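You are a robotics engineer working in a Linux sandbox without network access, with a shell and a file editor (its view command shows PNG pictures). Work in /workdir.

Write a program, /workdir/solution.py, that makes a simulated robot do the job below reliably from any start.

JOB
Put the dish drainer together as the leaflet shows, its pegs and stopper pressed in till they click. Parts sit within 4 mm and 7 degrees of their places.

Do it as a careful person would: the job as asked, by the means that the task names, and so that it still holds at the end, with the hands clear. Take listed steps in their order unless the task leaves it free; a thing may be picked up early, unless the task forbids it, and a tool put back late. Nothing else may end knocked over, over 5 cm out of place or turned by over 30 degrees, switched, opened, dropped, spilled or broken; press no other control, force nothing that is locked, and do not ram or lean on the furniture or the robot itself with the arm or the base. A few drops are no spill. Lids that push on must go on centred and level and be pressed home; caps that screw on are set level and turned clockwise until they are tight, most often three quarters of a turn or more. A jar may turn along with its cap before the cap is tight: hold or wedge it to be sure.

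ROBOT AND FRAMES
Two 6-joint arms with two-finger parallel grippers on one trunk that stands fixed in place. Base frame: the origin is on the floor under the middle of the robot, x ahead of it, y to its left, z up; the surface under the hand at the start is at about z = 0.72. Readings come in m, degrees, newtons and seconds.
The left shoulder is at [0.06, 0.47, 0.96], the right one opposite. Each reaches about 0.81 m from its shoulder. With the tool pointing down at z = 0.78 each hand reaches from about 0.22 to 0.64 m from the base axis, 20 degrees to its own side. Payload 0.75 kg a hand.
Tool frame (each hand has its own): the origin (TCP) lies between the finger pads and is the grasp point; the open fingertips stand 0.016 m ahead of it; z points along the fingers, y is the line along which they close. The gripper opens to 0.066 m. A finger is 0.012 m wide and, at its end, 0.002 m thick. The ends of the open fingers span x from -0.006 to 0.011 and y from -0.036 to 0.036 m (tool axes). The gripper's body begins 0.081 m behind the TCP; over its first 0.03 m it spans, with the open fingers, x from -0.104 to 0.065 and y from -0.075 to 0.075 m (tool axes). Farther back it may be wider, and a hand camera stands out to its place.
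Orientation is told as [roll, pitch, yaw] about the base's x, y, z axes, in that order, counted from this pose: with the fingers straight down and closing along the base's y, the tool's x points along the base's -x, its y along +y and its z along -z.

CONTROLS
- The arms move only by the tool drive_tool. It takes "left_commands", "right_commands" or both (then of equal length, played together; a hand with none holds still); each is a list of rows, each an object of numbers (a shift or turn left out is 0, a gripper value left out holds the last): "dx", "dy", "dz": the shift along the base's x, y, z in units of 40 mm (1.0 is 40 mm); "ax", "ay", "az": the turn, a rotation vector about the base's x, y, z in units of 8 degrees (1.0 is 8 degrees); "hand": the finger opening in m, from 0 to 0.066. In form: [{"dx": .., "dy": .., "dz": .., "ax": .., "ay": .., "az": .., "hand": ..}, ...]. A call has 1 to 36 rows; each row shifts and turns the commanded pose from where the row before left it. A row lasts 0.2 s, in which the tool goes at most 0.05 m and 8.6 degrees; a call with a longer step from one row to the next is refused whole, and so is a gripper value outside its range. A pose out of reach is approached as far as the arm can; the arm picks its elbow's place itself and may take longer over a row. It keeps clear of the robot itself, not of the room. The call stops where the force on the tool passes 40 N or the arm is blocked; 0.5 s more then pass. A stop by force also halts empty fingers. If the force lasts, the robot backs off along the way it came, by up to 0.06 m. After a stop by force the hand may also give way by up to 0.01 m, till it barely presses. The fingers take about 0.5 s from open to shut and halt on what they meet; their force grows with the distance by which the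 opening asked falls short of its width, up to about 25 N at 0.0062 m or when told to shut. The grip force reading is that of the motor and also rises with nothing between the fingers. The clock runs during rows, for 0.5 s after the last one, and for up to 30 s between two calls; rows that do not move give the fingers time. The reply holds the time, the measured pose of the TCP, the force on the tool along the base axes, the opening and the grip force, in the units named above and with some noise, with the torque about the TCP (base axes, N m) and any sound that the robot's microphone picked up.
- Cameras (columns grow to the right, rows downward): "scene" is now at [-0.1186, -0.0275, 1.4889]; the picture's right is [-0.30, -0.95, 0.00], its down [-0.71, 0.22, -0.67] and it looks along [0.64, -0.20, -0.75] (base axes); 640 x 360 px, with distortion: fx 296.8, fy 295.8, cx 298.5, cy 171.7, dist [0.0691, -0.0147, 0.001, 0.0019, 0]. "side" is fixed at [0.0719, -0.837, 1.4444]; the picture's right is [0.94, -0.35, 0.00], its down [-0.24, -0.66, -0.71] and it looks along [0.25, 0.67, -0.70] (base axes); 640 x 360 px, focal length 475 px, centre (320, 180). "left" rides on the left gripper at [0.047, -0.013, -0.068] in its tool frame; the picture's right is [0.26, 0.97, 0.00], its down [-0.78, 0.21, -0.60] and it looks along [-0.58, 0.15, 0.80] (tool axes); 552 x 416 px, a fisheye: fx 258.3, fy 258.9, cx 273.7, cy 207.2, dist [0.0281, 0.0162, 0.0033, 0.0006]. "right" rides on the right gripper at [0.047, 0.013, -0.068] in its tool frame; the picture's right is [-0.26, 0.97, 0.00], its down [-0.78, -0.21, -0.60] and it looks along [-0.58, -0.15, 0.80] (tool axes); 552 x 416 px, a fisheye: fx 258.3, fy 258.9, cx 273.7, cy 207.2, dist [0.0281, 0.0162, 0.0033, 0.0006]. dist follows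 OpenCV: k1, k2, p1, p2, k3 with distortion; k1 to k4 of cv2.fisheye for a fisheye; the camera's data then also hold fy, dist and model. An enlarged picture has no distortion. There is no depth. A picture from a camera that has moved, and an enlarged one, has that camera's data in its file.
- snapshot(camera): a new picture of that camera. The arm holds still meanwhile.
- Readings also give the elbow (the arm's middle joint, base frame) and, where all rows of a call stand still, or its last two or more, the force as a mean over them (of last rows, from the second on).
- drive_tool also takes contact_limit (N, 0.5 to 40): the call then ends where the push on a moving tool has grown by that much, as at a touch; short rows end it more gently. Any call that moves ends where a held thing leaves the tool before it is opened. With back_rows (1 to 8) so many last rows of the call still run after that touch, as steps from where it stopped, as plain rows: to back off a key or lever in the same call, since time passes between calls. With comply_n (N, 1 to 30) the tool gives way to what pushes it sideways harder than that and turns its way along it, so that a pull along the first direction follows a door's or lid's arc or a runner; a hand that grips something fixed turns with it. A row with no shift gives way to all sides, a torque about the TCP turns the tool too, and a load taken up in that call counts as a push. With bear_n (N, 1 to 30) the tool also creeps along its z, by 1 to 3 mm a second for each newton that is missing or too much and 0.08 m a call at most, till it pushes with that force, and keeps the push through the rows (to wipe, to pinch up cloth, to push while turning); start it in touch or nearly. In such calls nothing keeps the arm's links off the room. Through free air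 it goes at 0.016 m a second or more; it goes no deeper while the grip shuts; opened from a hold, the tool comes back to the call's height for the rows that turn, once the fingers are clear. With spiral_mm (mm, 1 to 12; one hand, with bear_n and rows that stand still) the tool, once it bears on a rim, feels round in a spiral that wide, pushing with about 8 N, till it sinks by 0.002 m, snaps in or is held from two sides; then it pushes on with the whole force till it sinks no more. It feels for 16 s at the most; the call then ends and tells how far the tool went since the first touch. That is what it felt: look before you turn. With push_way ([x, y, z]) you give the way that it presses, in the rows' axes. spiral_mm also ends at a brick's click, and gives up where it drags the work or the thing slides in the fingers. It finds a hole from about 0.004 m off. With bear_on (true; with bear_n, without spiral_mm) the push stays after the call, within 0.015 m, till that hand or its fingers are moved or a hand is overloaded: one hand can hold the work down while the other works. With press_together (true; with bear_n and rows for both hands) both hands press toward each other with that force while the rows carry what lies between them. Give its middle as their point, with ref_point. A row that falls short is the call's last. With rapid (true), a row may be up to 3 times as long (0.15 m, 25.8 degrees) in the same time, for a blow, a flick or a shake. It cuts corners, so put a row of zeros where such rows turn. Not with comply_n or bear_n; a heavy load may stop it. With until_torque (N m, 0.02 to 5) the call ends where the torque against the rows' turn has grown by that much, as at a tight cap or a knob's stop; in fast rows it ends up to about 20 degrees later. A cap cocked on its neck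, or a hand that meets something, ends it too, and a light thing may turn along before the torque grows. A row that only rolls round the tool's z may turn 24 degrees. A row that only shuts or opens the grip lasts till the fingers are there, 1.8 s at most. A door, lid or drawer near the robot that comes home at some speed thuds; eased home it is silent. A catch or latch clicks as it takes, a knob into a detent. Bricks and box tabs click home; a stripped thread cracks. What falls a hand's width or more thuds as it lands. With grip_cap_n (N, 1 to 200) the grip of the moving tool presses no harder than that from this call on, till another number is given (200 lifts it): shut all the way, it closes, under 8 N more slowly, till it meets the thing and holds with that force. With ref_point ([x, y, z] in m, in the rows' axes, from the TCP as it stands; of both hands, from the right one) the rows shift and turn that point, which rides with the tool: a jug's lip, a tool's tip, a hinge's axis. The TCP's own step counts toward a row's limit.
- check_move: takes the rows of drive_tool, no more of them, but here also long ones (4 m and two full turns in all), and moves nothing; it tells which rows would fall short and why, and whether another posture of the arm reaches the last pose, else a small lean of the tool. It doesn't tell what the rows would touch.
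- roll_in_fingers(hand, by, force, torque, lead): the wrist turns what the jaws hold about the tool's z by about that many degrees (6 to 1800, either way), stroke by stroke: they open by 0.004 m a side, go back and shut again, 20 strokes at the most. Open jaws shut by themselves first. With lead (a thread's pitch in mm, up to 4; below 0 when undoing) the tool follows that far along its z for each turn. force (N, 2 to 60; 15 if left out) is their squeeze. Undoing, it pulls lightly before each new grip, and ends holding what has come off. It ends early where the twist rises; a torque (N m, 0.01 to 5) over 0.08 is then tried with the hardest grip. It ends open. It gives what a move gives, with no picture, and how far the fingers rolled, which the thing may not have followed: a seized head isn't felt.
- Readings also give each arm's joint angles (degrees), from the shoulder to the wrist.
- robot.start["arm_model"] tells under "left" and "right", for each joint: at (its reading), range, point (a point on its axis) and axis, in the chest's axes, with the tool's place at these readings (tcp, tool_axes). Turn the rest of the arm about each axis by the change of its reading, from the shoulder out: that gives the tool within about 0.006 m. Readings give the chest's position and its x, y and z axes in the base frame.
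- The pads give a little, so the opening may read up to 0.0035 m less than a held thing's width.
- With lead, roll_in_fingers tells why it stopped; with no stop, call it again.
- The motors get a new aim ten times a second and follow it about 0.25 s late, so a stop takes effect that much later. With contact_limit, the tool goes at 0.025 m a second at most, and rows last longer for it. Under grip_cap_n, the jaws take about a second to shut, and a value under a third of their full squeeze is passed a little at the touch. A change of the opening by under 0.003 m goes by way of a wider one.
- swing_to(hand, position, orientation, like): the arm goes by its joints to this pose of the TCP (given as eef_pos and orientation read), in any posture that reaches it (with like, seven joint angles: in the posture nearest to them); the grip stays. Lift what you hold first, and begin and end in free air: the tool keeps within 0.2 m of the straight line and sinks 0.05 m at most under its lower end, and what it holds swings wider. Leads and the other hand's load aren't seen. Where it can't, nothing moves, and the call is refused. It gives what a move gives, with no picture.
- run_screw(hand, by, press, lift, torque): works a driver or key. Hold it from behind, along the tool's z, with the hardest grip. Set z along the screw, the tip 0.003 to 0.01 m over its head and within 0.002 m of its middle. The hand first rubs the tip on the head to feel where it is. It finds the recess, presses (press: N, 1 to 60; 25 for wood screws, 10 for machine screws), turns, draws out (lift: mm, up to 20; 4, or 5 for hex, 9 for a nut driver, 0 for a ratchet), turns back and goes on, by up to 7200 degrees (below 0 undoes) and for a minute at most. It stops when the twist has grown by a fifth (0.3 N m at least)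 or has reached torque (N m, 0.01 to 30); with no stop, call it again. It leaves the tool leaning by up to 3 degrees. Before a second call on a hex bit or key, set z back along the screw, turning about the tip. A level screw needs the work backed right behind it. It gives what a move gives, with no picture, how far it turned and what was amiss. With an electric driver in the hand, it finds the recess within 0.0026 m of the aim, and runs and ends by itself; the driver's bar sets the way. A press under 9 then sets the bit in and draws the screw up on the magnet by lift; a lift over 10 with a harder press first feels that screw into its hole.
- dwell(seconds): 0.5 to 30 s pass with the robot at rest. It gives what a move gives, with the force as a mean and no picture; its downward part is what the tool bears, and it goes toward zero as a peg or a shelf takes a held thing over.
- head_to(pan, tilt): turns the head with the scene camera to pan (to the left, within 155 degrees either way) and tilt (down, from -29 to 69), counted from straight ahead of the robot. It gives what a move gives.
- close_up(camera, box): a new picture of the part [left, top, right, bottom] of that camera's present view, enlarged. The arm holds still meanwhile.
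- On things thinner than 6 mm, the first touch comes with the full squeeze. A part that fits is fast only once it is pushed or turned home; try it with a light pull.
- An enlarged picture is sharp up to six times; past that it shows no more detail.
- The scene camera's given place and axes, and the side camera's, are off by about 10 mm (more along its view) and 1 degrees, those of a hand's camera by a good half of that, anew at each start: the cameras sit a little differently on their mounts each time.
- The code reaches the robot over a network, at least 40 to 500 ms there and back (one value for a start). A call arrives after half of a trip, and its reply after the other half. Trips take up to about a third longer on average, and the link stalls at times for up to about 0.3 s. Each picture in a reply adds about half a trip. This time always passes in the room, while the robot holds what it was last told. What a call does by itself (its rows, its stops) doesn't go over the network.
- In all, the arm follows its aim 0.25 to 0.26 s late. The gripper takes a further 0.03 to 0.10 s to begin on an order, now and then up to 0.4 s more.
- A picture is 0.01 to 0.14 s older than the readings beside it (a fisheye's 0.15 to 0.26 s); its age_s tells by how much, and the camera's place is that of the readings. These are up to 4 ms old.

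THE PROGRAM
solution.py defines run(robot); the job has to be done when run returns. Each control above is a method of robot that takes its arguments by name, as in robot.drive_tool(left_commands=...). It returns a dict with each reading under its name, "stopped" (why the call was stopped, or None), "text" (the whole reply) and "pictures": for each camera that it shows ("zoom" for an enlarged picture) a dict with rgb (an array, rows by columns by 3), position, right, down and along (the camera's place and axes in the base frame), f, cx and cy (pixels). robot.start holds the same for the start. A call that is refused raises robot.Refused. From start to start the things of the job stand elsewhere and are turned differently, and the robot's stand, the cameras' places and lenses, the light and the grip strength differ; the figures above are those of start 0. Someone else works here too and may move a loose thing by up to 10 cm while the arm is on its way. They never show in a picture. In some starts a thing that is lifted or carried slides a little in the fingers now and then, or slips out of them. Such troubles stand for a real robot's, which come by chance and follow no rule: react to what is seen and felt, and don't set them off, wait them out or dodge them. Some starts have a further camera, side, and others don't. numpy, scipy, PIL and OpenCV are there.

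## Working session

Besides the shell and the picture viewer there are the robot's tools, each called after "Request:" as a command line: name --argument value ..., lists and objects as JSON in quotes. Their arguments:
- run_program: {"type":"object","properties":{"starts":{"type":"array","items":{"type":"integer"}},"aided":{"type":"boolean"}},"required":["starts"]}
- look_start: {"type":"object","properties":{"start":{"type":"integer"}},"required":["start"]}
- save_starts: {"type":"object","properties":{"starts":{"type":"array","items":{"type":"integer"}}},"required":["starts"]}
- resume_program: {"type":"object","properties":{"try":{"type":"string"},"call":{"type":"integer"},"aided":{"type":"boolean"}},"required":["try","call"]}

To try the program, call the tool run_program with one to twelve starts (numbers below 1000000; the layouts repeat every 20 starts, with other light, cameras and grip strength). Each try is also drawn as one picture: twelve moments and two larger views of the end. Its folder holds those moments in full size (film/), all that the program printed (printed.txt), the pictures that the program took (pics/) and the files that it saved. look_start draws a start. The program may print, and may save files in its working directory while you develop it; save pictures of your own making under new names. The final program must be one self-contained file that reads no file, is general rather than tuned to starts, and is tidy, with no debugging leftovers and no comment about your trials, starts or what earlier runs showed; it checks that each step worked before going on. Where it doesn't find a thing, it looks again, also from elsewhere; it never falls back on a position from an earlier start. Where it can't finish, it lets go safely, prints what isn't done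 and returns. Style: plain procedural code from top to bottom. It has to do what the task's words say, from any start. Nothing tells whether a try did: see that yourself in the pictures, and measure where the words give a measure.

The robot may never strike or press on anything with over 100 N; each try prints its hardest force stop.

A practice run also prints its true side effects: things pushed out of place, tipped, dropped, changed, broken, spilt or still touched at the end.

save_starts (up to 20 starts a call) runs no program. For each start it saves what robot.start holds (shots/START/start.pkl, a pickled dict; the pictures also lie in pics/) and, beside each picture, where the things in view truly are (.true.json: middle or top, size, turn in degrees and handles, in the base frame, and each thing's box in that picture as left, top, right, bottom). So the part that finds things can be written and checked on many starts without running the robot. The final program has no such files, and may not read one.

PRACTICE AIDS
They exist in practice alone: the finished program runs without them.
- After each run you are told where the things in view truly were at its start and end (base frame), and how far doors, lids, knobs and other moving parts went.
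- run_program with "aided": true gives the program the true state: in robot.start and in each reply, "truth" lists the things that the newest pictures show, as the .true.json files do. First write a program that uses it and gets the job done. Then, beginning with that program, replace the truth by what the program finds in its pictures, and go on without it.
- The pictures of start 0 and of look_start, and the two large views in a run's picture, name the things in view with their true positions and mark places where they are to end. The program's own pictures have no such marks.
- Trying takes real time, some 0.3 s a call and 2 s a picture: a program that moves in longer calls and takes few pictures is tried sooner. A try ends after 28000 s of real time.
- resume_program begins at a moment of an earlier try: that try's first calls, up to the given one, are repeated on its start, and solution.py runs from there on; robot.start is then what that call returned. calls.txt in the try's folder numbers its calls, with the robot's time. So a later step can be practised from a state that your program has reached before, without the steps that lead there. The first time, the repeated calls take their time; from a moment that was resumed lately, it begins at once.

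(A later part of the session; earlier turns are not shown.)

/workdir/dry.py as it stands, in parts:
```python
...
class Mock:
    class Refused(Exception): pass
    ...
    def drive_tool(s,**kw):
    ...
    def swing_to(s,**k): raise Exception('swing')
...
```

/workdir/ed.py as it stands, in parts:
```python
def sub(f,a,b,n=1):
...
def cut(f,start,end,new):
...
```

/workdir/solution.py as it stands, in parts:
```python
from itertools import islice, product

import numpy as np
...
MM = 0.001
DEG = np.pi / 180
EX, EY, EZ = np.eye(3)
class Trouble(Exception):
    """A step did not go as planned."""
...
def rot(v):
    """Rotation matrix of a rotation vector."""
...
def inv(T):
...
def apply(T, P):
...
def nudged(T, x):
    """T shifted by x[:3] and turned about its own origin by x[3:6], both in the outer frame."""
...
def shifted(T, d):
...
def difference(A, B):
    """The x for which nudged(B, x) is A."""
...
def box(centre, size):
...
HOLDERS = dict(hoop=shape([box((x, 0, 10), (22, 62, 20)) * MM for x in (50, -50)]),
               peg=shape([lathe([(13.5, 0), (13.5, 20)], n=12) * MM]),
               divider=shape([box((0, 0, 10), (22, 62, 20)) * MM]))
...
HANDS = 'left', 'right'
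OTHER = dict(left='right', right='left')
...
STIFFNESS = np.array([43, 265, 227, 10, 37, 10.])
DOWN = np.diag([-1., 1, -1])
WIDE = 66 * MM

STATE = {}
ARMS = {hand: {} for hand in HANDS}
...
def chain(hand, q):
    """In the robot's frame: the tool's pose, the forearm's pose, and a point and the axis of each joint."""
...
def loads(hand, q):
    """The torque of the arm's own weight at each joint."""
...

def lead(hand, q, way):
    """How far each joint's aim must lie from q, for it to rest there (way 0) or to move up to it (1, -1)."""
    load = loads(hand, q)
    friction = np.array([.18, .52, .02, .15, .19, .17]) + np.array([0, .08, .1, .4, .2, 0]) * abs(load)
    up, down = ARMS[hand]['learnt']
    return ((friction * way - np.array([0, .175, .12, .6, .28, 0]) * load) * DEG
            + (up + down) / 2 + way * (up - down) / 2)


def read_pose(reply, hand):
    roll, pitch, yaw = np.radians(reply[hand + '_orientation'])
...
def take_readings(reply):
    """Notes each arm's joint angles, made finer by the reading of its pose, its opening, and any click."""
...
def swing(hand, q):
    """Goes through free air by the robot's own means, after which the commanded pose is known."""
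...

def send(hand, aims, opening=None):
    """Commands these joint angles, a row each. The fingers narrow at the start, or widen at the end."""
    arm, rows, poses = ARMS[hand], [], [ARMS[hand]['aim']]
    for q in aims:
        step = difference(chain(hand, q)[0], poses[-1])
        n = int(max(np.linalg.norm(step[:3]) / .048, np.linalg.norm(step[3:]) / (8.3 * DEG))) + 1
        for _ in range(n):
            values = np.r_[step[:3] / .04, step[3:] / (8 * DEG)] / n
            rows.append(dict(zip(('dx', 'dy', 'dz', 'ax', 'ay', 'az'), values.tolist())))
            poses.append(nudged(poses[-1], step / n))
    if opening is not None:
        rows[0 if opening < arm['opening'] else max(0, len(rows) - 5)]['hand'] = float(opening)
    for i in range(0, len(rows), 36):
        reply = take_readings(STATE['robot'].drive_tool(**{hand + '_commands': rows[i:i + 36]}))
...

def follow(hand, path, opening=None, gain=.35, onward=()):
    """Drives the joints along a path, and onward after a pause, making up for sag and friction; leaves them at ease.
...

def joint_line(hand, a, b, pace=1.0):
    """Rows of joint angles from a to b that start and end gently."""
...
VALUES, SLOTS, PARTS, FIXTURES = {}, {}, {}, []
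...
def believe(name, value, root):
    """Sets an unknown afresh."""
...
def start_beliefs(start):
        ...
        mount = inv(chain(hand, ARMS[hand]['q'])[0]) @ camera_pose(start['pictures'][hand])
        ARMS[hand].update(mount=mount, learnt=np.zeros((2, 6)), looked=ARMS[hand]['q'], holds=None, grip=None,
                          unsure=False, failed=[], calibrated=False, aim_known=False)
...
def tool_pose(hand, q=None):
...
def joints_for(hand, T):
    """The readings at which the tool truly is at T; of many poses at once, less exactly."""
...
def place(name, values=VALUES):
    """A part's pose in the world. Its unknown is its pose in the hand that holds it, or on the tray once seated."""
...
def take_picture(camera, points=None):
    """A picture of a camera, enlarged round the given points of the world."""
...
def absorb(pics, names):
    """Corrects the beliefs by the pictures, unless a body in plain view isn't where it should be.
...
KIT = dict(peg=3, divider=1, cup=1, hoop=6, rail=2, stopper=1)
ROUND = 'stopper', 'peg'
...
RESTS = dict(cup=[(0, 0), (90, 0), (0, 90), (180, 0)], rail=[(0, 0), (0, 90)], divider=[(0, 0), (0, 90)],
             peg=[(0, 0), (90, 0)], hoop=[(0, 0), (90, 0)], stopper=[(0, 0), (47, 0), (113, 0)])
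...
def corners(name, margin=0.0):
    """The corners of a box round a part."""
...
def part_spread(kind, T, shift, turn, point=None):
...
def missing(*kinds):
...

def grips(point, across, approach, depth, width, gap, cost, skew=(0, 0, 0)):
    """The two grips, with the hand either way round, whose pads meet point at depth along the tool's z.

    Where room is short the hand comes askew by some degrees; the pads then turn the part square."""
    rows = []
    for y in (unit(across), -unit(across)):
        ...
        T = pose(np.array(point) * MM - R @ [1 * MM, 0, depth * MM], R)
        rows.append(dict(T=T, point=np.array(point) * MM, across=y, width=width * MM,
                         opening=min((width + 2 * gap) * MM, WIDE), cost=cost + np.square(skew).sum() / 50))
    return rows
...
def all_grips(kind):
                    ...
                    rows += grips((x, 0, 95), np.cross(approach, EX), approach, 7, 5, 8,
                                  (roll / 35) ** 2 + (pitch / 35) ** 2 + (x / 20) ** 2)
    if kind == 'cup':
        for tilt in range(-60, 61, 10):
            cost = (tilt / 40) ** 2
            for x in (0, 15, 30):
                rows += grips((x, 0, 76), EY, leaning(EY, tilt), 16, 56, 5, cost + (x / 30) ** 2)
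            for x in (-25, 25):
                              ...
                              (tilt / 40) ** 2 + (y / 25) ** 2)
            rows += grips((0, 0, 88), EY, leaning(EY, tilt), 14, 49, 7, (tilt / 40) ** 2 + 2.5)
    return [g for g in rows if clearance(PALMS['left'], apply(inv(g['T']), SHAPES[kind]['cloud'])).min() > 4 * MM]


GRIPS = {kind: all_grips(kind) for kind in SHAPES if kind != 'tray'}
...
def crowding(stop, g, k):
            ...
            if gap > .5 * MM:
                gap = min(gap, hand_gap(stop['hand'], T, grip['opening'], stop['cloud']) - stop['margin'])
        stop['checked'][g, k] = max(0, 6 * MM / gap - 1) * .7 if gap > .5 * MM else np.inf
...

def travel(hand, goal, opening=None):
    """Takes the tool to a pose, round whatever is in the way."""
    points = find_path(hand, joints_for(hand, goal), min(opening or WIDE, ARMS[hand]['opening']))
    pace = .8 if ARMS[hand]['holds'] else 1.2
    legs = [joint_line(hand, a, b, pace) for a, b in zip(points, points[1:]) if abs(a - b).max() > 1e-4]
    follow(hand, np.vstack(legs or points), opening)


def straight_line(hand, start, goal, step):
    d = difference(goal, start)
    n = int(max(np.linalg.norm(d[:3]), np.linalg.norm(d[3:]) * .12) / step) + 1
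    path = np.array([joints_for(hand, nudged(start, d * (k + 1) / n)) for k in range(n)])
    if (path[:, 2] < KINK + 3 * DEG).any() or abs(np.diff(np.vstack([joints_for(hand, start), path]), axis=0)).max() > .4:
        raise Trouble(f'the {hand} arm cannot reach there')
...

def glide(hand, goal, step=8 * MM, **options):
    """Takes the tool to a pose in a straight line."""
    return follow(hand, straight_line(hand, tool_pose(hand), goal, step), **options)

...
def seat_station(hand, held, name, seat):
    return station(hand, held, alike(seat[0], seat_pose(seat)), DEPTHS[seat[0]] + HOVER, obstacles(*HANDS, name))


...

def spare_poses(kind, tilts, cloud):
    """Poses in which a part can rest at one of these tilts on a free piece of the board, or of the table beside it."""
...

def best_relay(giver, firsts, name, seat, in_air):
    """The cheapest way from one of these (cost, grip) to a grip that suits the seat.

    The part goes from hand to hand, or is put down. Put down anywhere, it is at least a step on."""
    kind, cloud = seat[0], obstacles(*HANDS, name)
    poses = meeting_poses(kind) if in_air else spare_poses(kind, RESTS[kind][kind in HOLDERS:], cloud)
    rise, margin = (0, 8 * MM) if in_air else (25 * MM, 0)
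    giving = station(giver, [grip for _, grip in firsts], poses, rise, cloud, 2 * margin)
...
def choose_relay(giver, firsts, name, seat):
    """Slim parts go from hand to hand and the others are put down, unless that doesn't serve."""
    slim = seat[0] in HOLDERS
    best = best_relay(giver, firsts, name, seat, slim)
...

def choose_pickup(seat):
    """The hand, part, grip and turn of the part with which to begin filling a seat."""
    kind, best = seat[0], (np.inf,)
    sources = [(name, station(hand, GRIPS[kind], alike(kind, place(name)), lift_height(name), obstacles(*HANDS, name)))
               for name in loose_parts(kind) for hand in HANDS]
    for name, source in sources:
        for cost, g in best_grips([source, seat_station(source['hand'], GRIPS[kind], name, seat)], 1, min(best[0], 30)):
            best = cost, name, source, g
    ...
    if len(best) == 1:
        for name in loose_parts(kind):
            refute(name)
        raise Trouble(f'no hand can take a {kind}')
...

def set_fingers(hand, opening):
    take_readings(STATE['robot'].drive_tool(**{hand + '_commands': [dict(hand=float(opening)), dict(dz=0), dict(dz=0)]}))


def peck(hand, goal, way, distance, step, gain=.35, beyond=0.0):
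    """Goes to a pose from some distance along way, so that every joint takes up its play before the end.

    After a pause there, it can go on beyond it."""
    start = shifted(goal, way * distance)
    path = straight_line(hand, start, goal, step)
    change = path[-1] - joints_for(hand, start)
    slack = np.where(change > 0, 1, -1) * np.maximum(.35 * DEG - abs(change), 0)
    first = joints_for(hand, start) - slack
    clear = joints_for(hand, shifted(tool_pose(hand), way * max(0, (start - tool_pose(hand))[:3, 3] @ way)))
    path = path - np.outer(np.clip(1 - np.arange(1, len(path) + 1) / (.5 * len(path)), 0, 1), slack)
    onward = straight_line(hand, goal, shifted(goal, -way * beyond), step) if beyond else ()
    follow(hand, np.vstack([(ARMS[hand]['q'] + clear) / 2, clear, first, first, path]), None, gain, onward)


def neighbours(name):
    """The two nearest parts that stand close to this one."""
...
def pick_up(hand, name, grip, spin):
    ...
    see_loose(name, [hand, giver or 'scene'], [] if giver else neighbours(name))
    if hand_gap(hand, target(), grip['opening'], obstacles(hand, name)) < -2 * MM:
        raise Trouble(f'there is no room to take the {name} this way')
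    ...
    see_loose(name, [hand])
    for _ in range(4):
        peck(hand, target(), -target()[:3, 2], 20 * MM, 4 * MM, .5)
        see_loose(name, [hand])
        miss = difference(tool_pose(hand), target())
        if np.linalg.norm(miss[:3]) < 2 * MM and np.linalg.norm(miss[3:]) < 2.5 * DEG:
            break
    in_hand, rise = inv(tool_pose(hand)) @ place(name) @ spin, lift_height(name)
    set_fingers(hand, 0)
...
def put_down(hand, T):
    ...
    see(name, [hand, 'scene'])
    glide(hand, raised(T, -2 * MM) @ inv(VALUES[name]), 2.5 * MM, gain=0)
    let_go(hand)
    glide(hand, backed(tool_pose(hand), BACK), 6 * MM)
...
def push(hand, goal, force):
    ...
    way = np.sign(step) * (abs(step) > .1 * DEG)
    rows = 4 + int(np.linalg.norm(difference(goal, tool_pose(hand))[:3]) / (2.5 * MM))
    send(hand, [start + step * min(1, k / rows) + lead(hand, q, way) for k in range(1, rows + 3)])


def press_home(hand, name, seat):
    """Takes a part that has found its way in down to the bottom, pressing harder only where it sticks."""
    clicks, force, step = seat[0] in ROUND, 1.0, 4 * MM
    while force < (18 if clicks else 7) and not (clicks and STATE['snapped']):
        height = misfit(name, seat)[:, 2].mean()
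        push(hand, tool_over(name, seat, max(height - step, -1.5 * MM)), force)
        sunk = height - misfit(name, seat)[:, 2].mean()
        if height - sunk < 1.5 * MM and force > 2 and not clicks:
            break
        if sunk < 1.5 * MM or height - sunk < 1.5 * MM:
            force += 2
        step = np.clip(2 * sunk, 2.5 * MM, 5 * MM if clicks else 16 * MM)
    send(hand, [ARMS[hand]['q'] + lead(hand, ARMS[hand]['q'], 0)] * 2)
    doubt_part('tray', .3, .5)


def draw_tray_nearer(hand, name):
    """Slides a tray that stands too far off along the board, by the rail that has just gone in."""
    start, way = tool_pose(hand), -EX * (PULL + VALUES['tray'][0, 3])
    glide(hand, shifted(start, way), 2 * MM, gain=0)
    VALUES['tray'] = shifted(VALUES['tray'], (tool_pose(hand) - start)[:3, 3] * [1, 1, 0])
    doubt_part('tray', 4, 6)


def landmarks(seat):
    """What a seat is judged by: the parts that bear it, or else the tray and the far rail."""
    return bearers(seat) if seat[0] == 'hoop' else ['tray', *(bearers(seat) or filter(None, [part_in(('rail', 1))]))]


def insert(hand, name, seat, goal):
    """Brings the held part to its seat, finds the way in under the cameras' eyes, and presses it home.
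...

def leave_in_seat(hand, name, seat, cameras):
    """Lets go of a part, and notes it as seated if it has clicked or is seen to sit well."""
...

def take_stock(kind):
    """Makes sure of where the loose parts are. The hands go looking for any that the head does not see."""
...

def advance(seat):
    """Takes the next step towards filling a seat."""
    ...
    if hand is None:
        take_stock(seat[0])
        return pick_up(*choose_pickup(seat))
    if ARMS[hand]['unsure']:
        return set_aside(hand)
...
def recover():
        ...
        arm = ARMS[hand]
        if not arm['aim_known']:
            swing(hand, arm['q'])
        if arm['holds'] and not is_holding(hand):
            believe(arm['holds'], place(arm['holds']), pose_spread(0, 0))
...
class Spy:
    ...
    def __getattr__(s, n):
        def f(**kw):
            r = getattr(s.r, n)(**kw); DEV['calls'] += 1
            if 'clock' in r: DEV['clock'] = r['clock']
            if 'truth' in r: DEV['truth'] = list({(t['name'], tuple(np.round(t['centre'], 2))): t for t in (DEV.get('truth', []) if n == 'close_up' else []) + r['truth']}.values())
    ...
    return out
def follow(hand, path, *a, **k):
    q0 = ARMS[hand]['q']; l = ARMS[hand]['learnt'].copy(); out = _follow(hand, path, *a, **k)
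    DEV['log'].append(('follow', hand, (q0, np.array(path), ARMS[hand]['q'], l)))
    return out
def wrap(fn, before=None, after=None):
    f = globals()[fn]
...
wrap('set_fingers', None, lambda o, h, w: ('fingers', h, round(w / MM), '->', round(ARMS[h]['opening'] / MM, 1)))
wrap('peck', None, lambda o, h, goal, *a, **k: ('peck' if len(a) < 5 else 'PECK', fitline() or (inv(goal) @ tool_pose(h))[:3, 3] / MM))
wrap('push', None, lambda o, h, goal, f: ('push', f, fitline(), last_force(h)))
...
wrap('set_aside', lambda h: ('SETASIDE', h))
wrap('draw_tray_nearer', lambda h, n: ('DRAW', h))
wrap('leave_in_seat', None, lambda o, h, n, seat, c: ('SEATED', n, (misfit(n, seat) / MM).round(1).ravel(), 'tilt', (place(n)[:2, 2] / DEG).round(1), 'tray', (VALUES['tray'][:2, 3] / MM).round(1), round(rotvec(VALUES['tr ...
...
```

```bash
cd /workdir && cat ed.py dry.py exp/base.py; ls exp; cat exp/e2.py; cat ins.py; ls runs | tail -40
```

```text
def sub(f,a,b,n=1):
    s=open(f).read(); assert s.count(a)>=1,(f,a); open(f,'w').write(s.replace(a,b) if n==0 else s.replace(a,b,n))
def cut(f,start,end,new):
    s=open(f).read(); i=s.index(start); j=s.index(end,i) if end else len(s); open(f,'w').write(s[:i]+new+s[j:])
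import glob
A,B,C,D,E,F,G,H,I,J,K,Z=[(glob.glob(f'/workdir/src/{c}_*.py') or [None])[0] for c in 'abcdefghijkz']
# python dry.py layouts... : whole program against an ideal robot, to catch logic and planning errors
from simstart import *
import simstart,io,contextlib
G=vars(simstart)
class Mock:
    class Refused(Exception): pass
    def __init__(s):
        s.q={h:ARMS[h]['q'].copy() for h in HANDS};s.cmd={h:chain(h,s.q[h]+lead(h,s.q[h],0))[0] for h in HANDS};s.w={h:.066 for h in HANDS};s.t=0;s.start={}
        for h in HANDS: ARMS[h].update(aim=s.cmd[h].copy(),aim_known=True,learnt=np.zeros((2,6)))
    def reply(s,heard=None):
        r=dict(stopped=None,heard=heard,clock=s.t)
        for h in HANDS:
            T=chain(h,s.q[h])[0];R=T[:3,:3]@DOWN;q=s.q[h].copy();q[[0,3,5]]*=-SIDE[h]
            r.update({h+'_eef_pos':T[:3,3],h+'_orientation':np.degrees([np.arctan2(R[2,1],R[2,2]),-np.arcsin(R[2,0]),np.arctan2(R[1,0],R[0,0])]),h+'_joint angles':np.degrees(np.insert(q,2,0)),h+'_gripper_width':s.w[h],h+'_contact_force':0})
        return r
    def drive_tool(s,**kw):
        (k,rows),=kw.items();h=k.split('_')[0];heard=None;s.t+=.2*len(rows)+1
        l=ARMS[h]['learnt'];ARMS[h]['learnt']=l*0
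        for r in rows:
            d=np.array([r.get(a,0) for a in('dx','dy','dz','ax','ay','az')])*np.r_[[.04]*3,[8*DEG]*3]
            s.cmd[h]=nudged(s.cmd[h],d);a=solve_joints(h,s.cmd[h])
            if abs(a-s.q[h]).max()>.5: say('!!JUMP',h,(a/DEG).round(),(s.q[h]/DEG).round())
            s.q[h]=np.clip(s.q[h],a-lead(h,a,1),a-lead(h,a,-1))
            if 'hand' in r: s.w[h]=r['hand'] if r['hand'] else ARMS[h]['grip']['width']-.001
        ARMS[h]['learnt']=l;ARMS[h]['q']=s.q[h]
        n,seat=ARMS[h]['holds'],DEV.get('seat')
        if n and seat and kind_of(n)==seat[0]:
            m=misfit(n,seat)
            if abs(m[:,:2]).max()<.02 and m[:,2].max()<DEPTHS[seat[0]]-.001 and 'hand' not in rows[0]:
                s.q[h]=joints_for(h,tool_over(n,seat,max(0,m[:,2].mean())));heard='snap' if seat[0] in ROUND and m[0,2]<0 else None
        cl=obstacles(h,n,'tray') ;g=gap_between(moving_bodies(h,s.q[h],s.w[h])[2:4],cl)
        if g<.002: say('!!NEAR',h,round(g*1000,1))
        return s.reply(heard)
    def swing_to(s,**k): raise Exception('swing')
def dry(i):
    if os.path.exists(f'worlds/{i}.pkl'): devload(pickle.load(open(f'worlds/{i}.pkl','rb')))
    else: offline(i);PARTS['tray']=dict(kind='tray',known=True,seat=None)
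    STATE.update(framed=True,surveyed=True,snapped=False)
    for h in HANDS: ARMS[h].update(failed=[],holds=None,grip=None,unsure=False,calibrated=True,opening=.066)
    for v in REFUTED.values(): v.clear()
    DEV.update(calls=0,pics=0,clock=0,log=[],out=open(f'/tmp/dry{i}.txt','w'));STATE['robot']=Spy(Mock())
    def tp(c,p=None): DEV['pics']+=1
    def sv():
        for h in HANDS: park(h)
        for p in PARTS.values(): p['known']=True
        STATE['surveyed']=True
    G.update(take_picture=tp,absorb=lambda p,n:dict.fromkeys(n,'seen'),survey=sv)
    t0=time.time();o=io.StringIO()
    with contextlib.redirect_stdout(o): ok=assemble()
    L=open(f'/tmp/dry{i}.txt').read()
    _p(i,ok,DEV['calls'],'calls',DEV['pics'],'pics',round(DEV['clock']),'s; cpu',round(time.time()-t0),{k:L.count(k) for k in('HANDOVER','PUTDOWN','JUMP','NEAR','DRAW') if k in L},o.getvalue().replace('\n','; ')[:600],flush=True)
_p=G['_print']
for i in sys.argv[1:]: dry(int(i))

def resume(run, n):
    d = pickle.loads(zlib.decompress(open(f'/workdir/runs/{run}/looks/{n}.pkl', 'rb').read())); devload(d)
    DEV['save'] = False
    STATE['robot'].start = pickle.load(open(f"/workdir/shots/{run.split('start')[1]}/start.pkl", 'rb'))
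def setup(seat):
    global hand, name, depth, cams
    DEV['seat'] = seat
    hand = next(h for h in HANDS if ARMS[h]['holds']); name = ARMS[hand]['holds']; depth = DEPTHS[seat[0]]
    cams = [hand, 'scene', OTHER[hand]]
def look(*slip):
    seat = DEV['seat']
    pts = np.vstack([corners(name, 8 * MM)] + [box(p, (.06, .06, .03)) for p in apply(raised(seat_pose(seat), depth + 4 * MM), FEET[seat[0]])])
    see_held(hand, cams, landmarks(seat), pts, *slip)
def lasttext(): return next(r for n, _, r in DEV['log'][::-1] if n == 'drive_tool')['text']
def _run(robot):
    STATE['robot'] = robot
    experiment(robot)
base.py
e1.py
e2.py
def experiment(robot):
    start_beliefs(robot.start)
    Q = dict(left=np.array([-55, 48, 51, -10, 30, 120]) * DEG, right=np.array([-10, 42, 50, -5, 57, 8]) * DEG)
    for h in HANDS: swing(h, Q[h])
    def drive(rows): return take_readings(robot.drive_tool(left_commands=rows, right_commands=rows))
    one = [dict(dz=.5, dx=-.1, dy=0), *[dict(dz=-.125, dx=.025)] * 4, dict(dz=0), dict(dz=0)]
    def probe(tag):
        P = [[np.r_[np.array(r[h + '_eef_pos']) * 1000, r[h + '_orientation']] for h in HANDS] for r in (drive(one), drive(one))]
        say(tag, *np.mean(P, 0).round(1))
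    probe('start')
    for k in range(12): drive([dict(dz=0)])
    probe('still')
    for k in range(12): drive([dict(dz=.25), dict(dz=-.25)])
    probe('updown')
    for k in range(12): drive([dict(dz=.25, ay=.1), dict(dx=.2, ax=.1), dict(dz=-.25, ax=-.1), dict(dx=-.2, ay=-.1)])
    probe('square')
    for k in range(4): drive([dict(dz=.7, dx=-.7)] * 3 + [dict(dz=-.7, dx=.7)] * 3)
    probe('big')
    for k in range(4): drive([dict(az=1)] * 4 + [dict(az=-1)] * 4)
    probe('turn')
    for k in range(6): drive([dict(dz=.3), *[dict(dz=-.01)] * 30][:31] if k % 2 else [dict(dz=.3006, dx=-.0612), *[dict(dz=-.0334, dx=.0068)] * 9])
    probe('fine')
    for k in range(3): robot.snapshot(camera='left')
    robot.dwell(seconds=10)
    probe('dwell')
import sys,glob,re
for f in sorted(glob.glob(f'runs/{sys.argv[1]}*/out.txt')):
    s=f.split('start')[1][:3]+': '
    for l in open(f):
        if 'INSERT' in l: w=l.split();s+=f' {w[3][0].upper()}{w[4][:2]}';
        elif ' PECK ' in l: s+='|'
        elif ' peck ' in l and 'tilt' in l: s+='.'
        elif 'SEATED' in l: s+='+'
        elif 'Trouble' in l and 'not a number' not in l: s+='!'
        elif 'HANDOVER' in l: s+=' HO'
        elif 'PUTDOWN' in l: s+=' PD'
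    print(re.sub(r'\.+',lambda m:str(len(m[0])),s))
010_start33
010_start34
010_start35
010_start36
010_start37
010_start38
010_start39
011_start42
012_start42
013_start42
014_start42
015_start1
016_start102
016_start103
016_start107
016_start108
016_start109
016_start110
016_start112
016_start114
016_start116
016_start119
017_start200
017_start201
018_start220
018_start221
018_start222
018_start223
018_start227
018_start228
018_start229
018_start230
018_start232
018_start234
018_start236
018_start239
020_start220
021_start220
022_start223
022_start227
```

```bash
cd /workdir && cat > e30.py <<'EOF'
from ed import *
# ---- arm
cut(E,"def lead(hand, q, way):","def read_pose(",'''def lead(hand, q, way):
    """How far each joint's aim must lie from q, for it to rest there (way 0) or to move up to it (1, -1)."""
    load = loads(hand, q)
    friction = np.array([.13, .53, .31, .14, .21, .18]) + np.array([0, .075, 0, .28, 0, 0]) * abs(load)
    return (friction * way - np.array([0, .173, .098, .75, .47, 0]) * load) * DEG


''')
sub(E,"WIDE = 66 * MM\n","WIDE = 66 * MM\nROW_UNITS, ROW_GRAIN = np.repeat([40 * MM, 8 * DEG], 3), np.repeat([.1 * MM, .01 * DEG], 3)\n")
cut(E,"def send(hand, aims","    if opening is not None:",'''def send(hand, aims, opening=None):
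    """Commands these joint angles, a row each. The fingers narrow at the start, or widen at the end.

    The rows are rounded as the robot would round them, so that the commanded pose stays known."""
    arm, rows, poses = ARMS[hand], [], [ARMS[hand]['aim']]
    for q in aims:
        aim = chain(hand, q)[0]
        step = difference(aim, poses[-1])
        for to_go in range(int(max(np.linalg.norm(step[:3]) / .048, np.linalg.norm(step[3:]) / (8.3 * DEG))) + 1, 0, -1):
            step = np.round(difference(aim, poses[-1]) / to_go / ROW_GRAIN) * ROW_GRAIN
            rows.append(dict(zip(('dx', 'dy', 'dz', 'ax', 'ay', 'az'), (step / ROW_UNITS).tolist())))
            poses.append(nudged(poses[-1], step))
''')
cut(E,"def follow(hand, path","def joint_line(",'''def follow(hand, path, opening=None):
    """Drives the joints along a path, making up for sag and friction, and leaves them at ease."""
    steps = np.diff(np.vstack([ARMS[hand]['q'], path]), axis=0)
    ways = np.sign(steps) * (abs(steps).sum(0) > .05 * DEG)
    aims = [q + lead(hand, q, way) for q, way in zip(path, ways)]
    send(hand, aims + aims[-1:] * 3 + [path[-1] + lead(hand, path[-1], 0)], opening)


def relax(hand):
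    """Takes the strain out of an arm, where it stands."""
    send(hand, [ARMS[hand]['q'] + lead(hand, ARMS[hand]['q'], 0)] * 2)


''')
sub(F,"learnt=np.zeros((2, 6)), ","")
sub(A,"from itertools import islice, product\n","from contextlib import suppress\nfrom itertools import islice, product\n")
# ---- planning
cut(H,"def travel(hand","def straight_line(",'''def travel(hand, goal, opening=None):
    """Takes the tool to a pose, round whatever is in the way. Where it ends far off, its command is set afresh."""
    arm = ARMS[hand]
    points = find_path(hand, joints_for(hand, goal), min(opening or WIDE, arm['opening']))
    legs = [joint_line(hand, a, b, .8 if arm['holds'] else 1.2) for a, b in zip(points, points[1:]) if abs(a - b).max() > 1e-4]
    follow(hand, np.vstack(legs or points), opening)
    miss = difference(tool_pose(hand), goal)
    if not arm['aim_known'] or np.linalg.norm(miss[:3]) > 5.5 * MM or np.linalg.norm(miss[3:]) > 1.2 * DEG:
        with suppress(STATE['robot'].Refused):
            swing(hand, points[-1])


''')
sub(H,'''def glide(hand, goal, step=8 * MM, **options):
    """Takes the tool to a pose in a straight line."""
    return follow(hand, straight_line(hand, tool_pose(hand), goal, step), **options)''','''def glide(hand, goal, step=8 * MM):
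    """Takes the tool to a pose in a straight line."""
    follow(hand, straight_line(hand, tool_pose(hand), goal, step))''')
sub(I,'''    return station(hand, held, alike(seat[0], seat_pose(seat)), DEPTHS[seat[0]] + HOVER, obstacles(*HANDS, name))
''','''    """A hand that leans out of its arm's plane is soft, and presses badly."""
    stop = station(hand, held, alike(seat[0], seat_pose(seat)), DEPTHS[seat[0]] + HOVER, obstacles(*HANDS, name))
    stop['cost'] += 4 * np.sin(joints_for(hand, stop['tools'])[..., 3:5]).prod(-1) ** 2
    return stop
''')
sub(I,'''def spare_poses(kind, tilts, cloud):''','''def spare_poses(kind, tilts, cloud):''')
sub(I,'''def best_relay(giver, firsts, name, seat, in_air):''','''def best_relay(giver, firsts, name, seat, tilt):''')
sub(I,'''    The part goes from hand to hand, or is put down. Put down anywhere, it is at least a step on."""
    kind, cloud = seat[0], obstacles(*HANDS, name)
    poses = meeting_poses(kind) if in_air else spare_poses(kind, RESTS[kind][kind in HOLDERS:], cloud)
''','''    The part is put down at this tilt, or with none goes from hand to hand. Put down anywhere, it is a step on."""
    kind, cloud, in_air = seat[0], obstacles(*HANDS, name), tilt is None
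    poses = meeting_poses(kind) if in_air else spare_poses(kind, [tilt], cloud)
''')
cut(I,"    slim = seat[0] in HOLDERS","def choose_pickup(",'''    rests, best = RESTS[seat[0]], dict(cost=np.inf)
    for tilt in [None, *rests[1:]] if seat[0] in HOLDERS else [*rests[:2], None, *rests[2:]]:
        if best['cost'] > 22:
            best = min(best, best_relay(giver, firsts, name, seat, tilt), key=lambda relay: relay['cost'])
    return best


''')
# ---- acting
sub(J,"dict(hand=float(opening)), dict(dz=0), dict(dz=0)]}))","dict(hand=min(float(opening), WIDE)), dict(dz=0), dict(dz=0)]}))")
cut(J,"def set_fingers(","def neighbours(",'''def set_fingers(hand, opening):
    rows = [dict(hand=min(float(opening), WIDE)), dict(dz=0), dict(dz=0)]
    take_readings(STATE['robot'].drive_tool(**{hand + '_commands': rows}))


def peck(hand, start, goal, back, step):
    """Draws back along a direction, and goes from start to goal so that every joint takes up its play on the way."""
    path = straight_line(hand, start, goal, step)
    change = path[-1] - joints_for(hand, start)
    slack = np.where(change > 0, 1, -1) * np.maximum(.35 * DEG - abs(change), 0)
    first = joints_for(hand, start) - slack
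    clear = joints_for(hand, shifted(tool_pose(hand), back * max(0, (start - tool_pose(hand))[:3, 3] @ back)))
    path = path - np.outer(np.clip(1 - np.arange(1, len(path) + 1) / (.5 * len(path)), 0, 1), slack)
    follow(hand, np.vstack([(ARMS[hand]['q'] + clear) / 2, clear, first, first, path]))


''')
sub(J,'''    for _ in range(4):
        peck(hand, target(), -target()[:3, 2], 20 * MM, 4 * MM, .5)
        see_loose(name, [hand])
        miss = difference(tool_pose(hand), target())
        if np.linalg.norm(miss[:3]) < 2 * MM and np.linalg.norm(miss[3:]) < 2.5 * DEG:
            break
''','''    bias = np.zeros(3)
    for tolerance in (2, 2.4, 2.8, 4):
        aim = shifted(target(), bias)
        peck(hand, backed(aim, 20 * MM), aim, -aim[:3, 2], 4 * MM)
        bias += .6 * np.clip((target() - tool_pose(hand))[:3, 3], -4 * MM, 4 * MM)
        see_loose(name, [hand])
        miss = difference(inv(target()) @ tool_pose(hand), np.eye(4))
        if abs(miss[:3]).max() < tolerance * MM and np.linalg.norm(miss[3:]) < 1.3 * tolerance * DEG:
            break
    else:
        raise Trouble(f'the {hand} hand does not get to the {name}')
''')
sub(J,"2.5 * MM, gain=0)\n    let_go","2.5 * MM)\n    let_go")
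cut(J,"def press_home(","def landmarks(",'''def press_home(hand, name, seat):
    """Takes a part that has found its way in down to the bottom, pressing harder only where it sticks."""
    clicks, force, step = seat[0] in ROUND, 1.0, 4 * MM
    height = misfit(name, seat)[:, 2].mean()
    while not STATE['snapped'] and force < (4 if height > DEPTHS[seat[0]] - 3.5 * MM else 16 if clicks else 7):
        push(hand, tool_over(name, seat, max(height - step, -1.5 * MM)), force)
        sunk = height - misfit(name, seat)[:, 2].mean()
        height -= sunk
        if height < 1.5 * MM and force > 2 and not clicks:
            break
        if sunk < 1.5 * MM or height < 1.5 * MM:
            force += 2
        step = np.clip(2 * sunk, 2.5 * MM, 5 * MM if clicks else 16 * MM)
    relax(hand)
    doubt_part('tray', .3, .5)


def draw_tray_nearer(hand):
    """Slides a tray that stands too far off along the board, by the rail that has just gone in."""
    start = tool_pose(hand)
    glide(hand, shifted(start, -EX * (PULL + VALUES['tray'][0, 3])), 2 * MM)
    relax(hand)
    VALUES['tray'] = shifted(VALUES['tray'], (tool_pose(hand) - start)[:3, 3] * [1, 1, 0])
    doubt_part('tray', 4, 6)


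''')
cut(J,"def insert(","def leave_in_seat(",'''def steady_slant(hand, point):
    """The way up from a point of the held part along which the arm is least sure: coming down it, it lands best."""
    q, to_world = ARMS[hand]['q'], VALUES['robot']
    _, _, points, axes = chain(hand, q)
    motions = np.cross(axes, apply(inv(to_world), point) - points) @ to_world[:3, :3].T
    give = motions[:, 2] / STIFFNESS @ motions
    return np.r_[np.clip(.55 * give[:2] / give[2], -.45, .45), 1]


def insert(hand, name, seat, goal):
    """Brings the held part to its seat, pecks till it finds its way in under the cameras' eyes, and presses it home."""
    kind, arm, depth = seat[0], ARMS[hand], DEPTHS[seat[0]]
    hover = raised(goal, depth + HOVER) @ inv(VALUES[name])

    def round_feet(size):
        return np.vstack([box(p, size) for p in apply(raised(seat_pose(seat), depth + 4 * MM), FEET[kind])])

    def have_a_look(*slip):
        see_held(hand, cameras, landmarks(seat), np.vstack([corners(name, 8 * MM), round_feet((.06, .06, .03))]), slip)

    def come_down(height):
        touch = shifted(tool_over(name, seat, depth), bias)
        peck(hand, shifted(touch, slant * 12 * MM), shifted(touch, slant * height), EZ, 2 * MM)

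    def goes_in():
        for _ in range(2):
            off = misfit(name, seat)
            if not STATE['snapped'] and (off[:, 2].mean() > depth - MM or abs(off[:, :2]).max() > 2.8 * MM):
                return False
            press_home(hand, name, seat)
            if STATE['snapped']:
                return True
            have_a_look(1, 2)
            if kind not in ROUND and misfit(name, seat)[:, 2].max() < 2 * MM:
                return True
        return misfit(name, seat)[:, 2].max() < .45 * depth

    cameras = [hand, 'scene'] + [OTHER[hand]] * watch(OTHER[hand], round_feet((.02, .02, .004)), hover)
    arm['failed'].append(joints_for(hand, hover))
    travel(hand, hover)
    have_a_look(.7, 1.5)
    slant, bias = steady_slant(hand, place(name)[:3, 3]), np.zeros(3)
    for attempt in range(10):
        if kind == 'hoop' or attempt % 2 == 0:
            come_down(4 * MM)
            miss = misfit(name, seat).mean(0) - EZ * depth - slant * 4 * MM
            bias = np.clip(bias - .4 * miss, -3 * MM, 3 * MM)
            have_a_look(*((.4, 2) if attempt else (.2, .5)))
        come_down(-5 * MM)
        if goes_in():
            break
    else:
        raise Trouble(f'the {name} does not find its way in')
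    for _ in range(3 if seat == ('rail', 0) and -VALUES['robot'][0, 3] > COMFORTABLE_REACH else 0):
        if sits_well(name, seat) and VALUES['tray'][0, 3] > 6 * MM - PULL:
            draw_tray_nearer(hand)
            have_a_look(1, 1.5)
    leave_in_seat(hand, name, seat, cameras)
    arm['failed'].pop()


''')
sub(K,'''        if not arm['aim_known']:
            swing(hand, arm['q'])
''','')
# ---- dev hooks
cut(Z,"def follow(hand, path, *a, **k):","def wrap(",'''def follow(hand, path, *a, **k):
    q0 = ARMS[hand]['q']; out = _follow(hand, path, *a, **k)
    DEV['log'].append(('follow', hand, (q0, np.array(path), ARMS[hand]['q'], np.zeros((2, 6)))))
    return out
''')
sub(Z,"wrap('peck', None, lambda o, h, goal, *a, **k: ('peck' if len(a) < 5 else 'PECK', fitline() or (inv(goal) @ tool_pose(h))[:3, 3] / MM))",
"wrap('peck', None, lambda o, h, st, goal, *a, **k: ('PECK' if ARMS[h]['holds'] and (st - goal)[2, 3] > 12 * MM else 'peck', fitline() or (inv(goal) @ tool_pose(h))[:3, 3] / MM))\nwrap('swing', lambda h, q: ('SWING', h, difference(chain(h, ARMS[h]['q'])[0], chain(h, q)[0]) / np.repeat([MM, DEG], 3), ARMS[h]['aim_known']))\nwrap('steady_slant', None, lambda o, *a: ('slant', o))")
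sub(Z,"wrap('draw_tray_nearer', lambda h, n: ('DRAW', h))","wrap('draw_tray_nearer', lambda h: ('DRAW', h, VALUES['tray'][:2, 3] / MM))")
sub(Z,"        def f(**kw):\n","        def f(**kw):\n            if DEV['clock'] > DEV.get('cap', 1700): raise RuntimeError('time cap')\n")
sub('dry.py',",learnt=np.zeros((2,6))","")
sub('dry.py',"        l=ARMS[h]['learnt'];ARMS[h]['learnt']=l*0\n","")
sub('dry.py',"ARMS[h]['learnt']=l;","")
sub('dry.py',"    def swing_to(s,**k): raise Exception('swing')","    def swing_to(s,**k): raise s.Refused('swing')")
EOF
python e30.py && cat simstart.py | head -40 && cat src/*.py > solution.py && (time python dry.py 0 7 10 12) 2>&1 | tail -20
```

```text
# offline world from truth, for planner tests
from dev import *
def run(r): pass
use(*[f[4] for f in sorted(glob.glob('src/[a-y]_*.py'))],'z')
KIND={'bamboo rail':('rail',12),'plate hoop':('hoop',49),'glass peg':('peg',62),'cup divider':('divider',56),'cutlery cup':('cup',47.5),'drain stopper':('stopper',14.4)}
def offline(i):
    s=pickle.load(open(f'shots/{i}/start.pkl','rb'));th=truthlib.things(i)
    for d in (VALUES,SLOTS,PARTS,STATE): d.clear()
    FIXTURES.clear();start_beliefs(s);STATE['head']=camera_pose(s['pictures']['scene'])
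    B=np.add([t['centre'] for t in th if t['name']=='cup divider'][0],[.05,.245,0]);B[2]=.73
    VALUES['robot']=pose(-B)
    for h in HANDS: ARMS[h]['q']=joints_for(h,rest_pose(h))
    for t in th:
        if t['name'] in KIND:
            k,z=KIND[t['name']];n=f"{k} {sum(p['kind']==k for p in PARTS.values())+1}"
            R=about(2,t['yaw']*DEG+(np.pi/2 if k in('rail','divider','cup') else 0))
            if t['tilt']>20: R=R@about(0,t['tilt']*DEG)
            T=pose(t['centre']-B,R)@pose([0,0,-z*MM]);PARTS[n]=dict(kind=k,known=True,seat=None);believe(n,T,pose_spread(1,1))
            if k in HOLDERS: FIXTURES.append((HOLDERS[k],T))
    return B
0 True 217 calls 241 pics 755 s; cpu 28 {} 
7 True 231 calls 267 pics 778 s; cpu 116 {'PUTDOWN': 2} 
10 True 234 calls 268 pics 824 s; cpu 78 {'HANDOVER': 2, 'PUTDOWN': 1} 
12 True 248 calls 280 pics 857 s; cpu 52 {'HANDOVER': 2, 'PUTDOWN': 2, 'DRAW': 1} 

real	4m36.808s
user	4m32.053s
sys	0m0.511s
```

```bash
cd /workdir && cat > e31.py <<'EOF'
from ed import *
sub(H,'''def grips(point, across, approach, depth, width, gap, cost, skew=(0, 0, 0)):''','''def grips(point, across, approach, depth, width, gap, cost, skew=(0, 0, 0), bear=0):''')
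sub(H,'''the pads then turn the part square."""''','''the pads then turn the part square.
    To take a thin part that lies flat, the fingertips bear on the ground by some mm."""''')
sub(H,"across=y, width=width * MM,\n","across=y, width=width * MM, bear=bear * MM,\n")
sub(H,'''                                  (roll / 35) ** 2 + (pitch / 35) ** 2 + (x / 20) ** 2)
''','''                                  (roll / 35) ** 2 + (pitch / 35) ** 2 + (x / 20) ** 2)
        for x, z, across in (50, 20, EX), (-50, 20, EX), (50, 55, EX), (-50, 55, EX), (0, 95, EZ):
            for tilt in (0, 15, -15):
                rows += grips((x, 0, z), across, rot(across * tilt * DEG) @ EY, 13.8 + abs(tilt) / 15, 5, 6,
                              6 + abs(tilt) / 5, bear=3)
''')
sub(H,'''14, 49, 7, (tilt / 40) ** 2 + 2.5)
''','''14, 49, 7, (tilt / 40) ** 2 + 2.5)
        for z in (20, 40, 60):
            rows += grips((0, 0, z), EY, EX, 14.8, 49, 7, 6, bear=3)
''')
sub(H,"stop['cloud']) - stop['margin'])","stop['cloud']) + grip['bear'] - stop['margin'])")
sub(J,"obstacles(hand, name)) < -2 * MM:","obstacles(hand, name)) + grip['bear'] < -2 * MM:")
sub(J,"    bias = np.zeros(3)\n    for tolerance","    bias = target()[:3, 2] * grip['bear']\n    for tolerance")
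cut(J,"def leave_in_seat(",None,'''def note_seated(name, seat, T):
    PARTS[name]['seat'] = seat
    believe(name, inv(VALUES['tray']) @ T, part_spread(seat[0], T, .4, .6))


def leave_in_seat(hand, name, seat, cameras):
    """Lets go of a part, and notes it as seated if it has clicked or is seen to sit well."""
    let_go(hand)
    if seat[0] in ROUND and STATE['snapped']:
        note_seated(name, seat, seat_pose(seat))
    glide(hand, backed(tool_pose(hand), BACK), 6 * MM)
    if not PARTS[name]['seat']:
        see_loose(name, cameras, landmarks(seat))
        if not sits_well(name, seat) or seat[0] in ROUND and misfit(name, seat)[0, 2] > .8 * MM:
            raise Trouble(f'the {name} does not sit well')
        note_seated(name, seat, place(name))
''')
cut(K,"def take_stock(","def advance(",'''def look_in_seat(seat):
    """A part that has gone missing may have dropped into its seat."""
    name, T = missing(seat[0])[0], seat_pose(seat)
    last_seen = VALUES.get(name, T)
    believe(name, T, part_spread(seat[0], T, (1.5, 1.5, 3), 3))
    PARTS[name]['known'] = True
    if absorb([take_picture('scene', corners(name, 25 * MM))], [name])[name] != 'seen':
        forget(name)
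        VALUES[name] = last_seen


def take_stock(seat):
    """Makes sure of where the loose parts are. The hands go looking for any that the head does not see."""
    for name in loose_parts('stopper', 'rail', 'cup'):
        if not see(name, ['scene']):
            forget(name)
    if STATE['surveyed'] and loose_parts(seat[0]):
        return
    for hand in HANDS:
        park(hand)
    if missing(seat[0]):
        look_in_seat(seat)
    if missing(*KIT):
        survey()
    last_seen = [place(name)[:3, 3] for name in missing(*KIT) if name in VALUES] or [np.zeros(3)]
    for k, spot in enumerate(sorted(table_spots(), key=lambda spot: np.linalg.norm(spot - last_seen, axis=1).min())[:30]):
        if missing(*KIT) and (k < 5 or not loose_parts(seat[0])):
            look_closer(spot)
    STATE['surveyed'] = True


''')
sub(K,'''        take_stock(seat[0])
        return pick_up(*choose_pickup(seat))
''','''        take_stock(seat)
        for name in loose_parts(seat[0]):
            if seat[0] not in ROUND and sits_well(name, seat):
                return note_seated(name, seat, place(name))
        return pick_up(*choose_pickup(seat))
''')
sub(I,'''    kind, best = seat[0], (np.inf,)
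    sources = [(name, station(hand, GRIPS[kind], alike(kind, place(name)), lift_height(name), obstacles(*HANDS, name)))
               for name in loose_parts(kind) for hand in HANDS]
''','''    kind, best = seat[0], (np.inf,)
    names = [name for name in loose_parts(kind) if over_tray(apply(place(name), inner_points(kind)))] or loose_parts(kind)
    sources = [(name, station(hand, GRIPS[kind], alike(kind, place(name)), lift_height(name), obstacles(*HANDS, name)))
               for name in names for hand in HANDS]
''')
sub(I,'''        for name in loose_parts(kind):
            refute(name)''','''        for name in names:
            refute(name)''')
sub(I,'''"""The hand, part, grip and turn of the part with which to begin filling a seat."""''','''"""The hand, part, grip and turn of the part with which to begin filling a seat; one that lies on the tray goes first."""''')
EOF
python e31.py && cat src/*.py > solution.py && (time python dry.py 3) 2>&1 | tail -20
```

```text
3 True 235 calls 266 pics 818 s; cpu 57 {'HANDOVER': 2, 'PUTDOWN': 1} 

real	0m59.065s
user	0m57.988s
sys	0m0.184s
```

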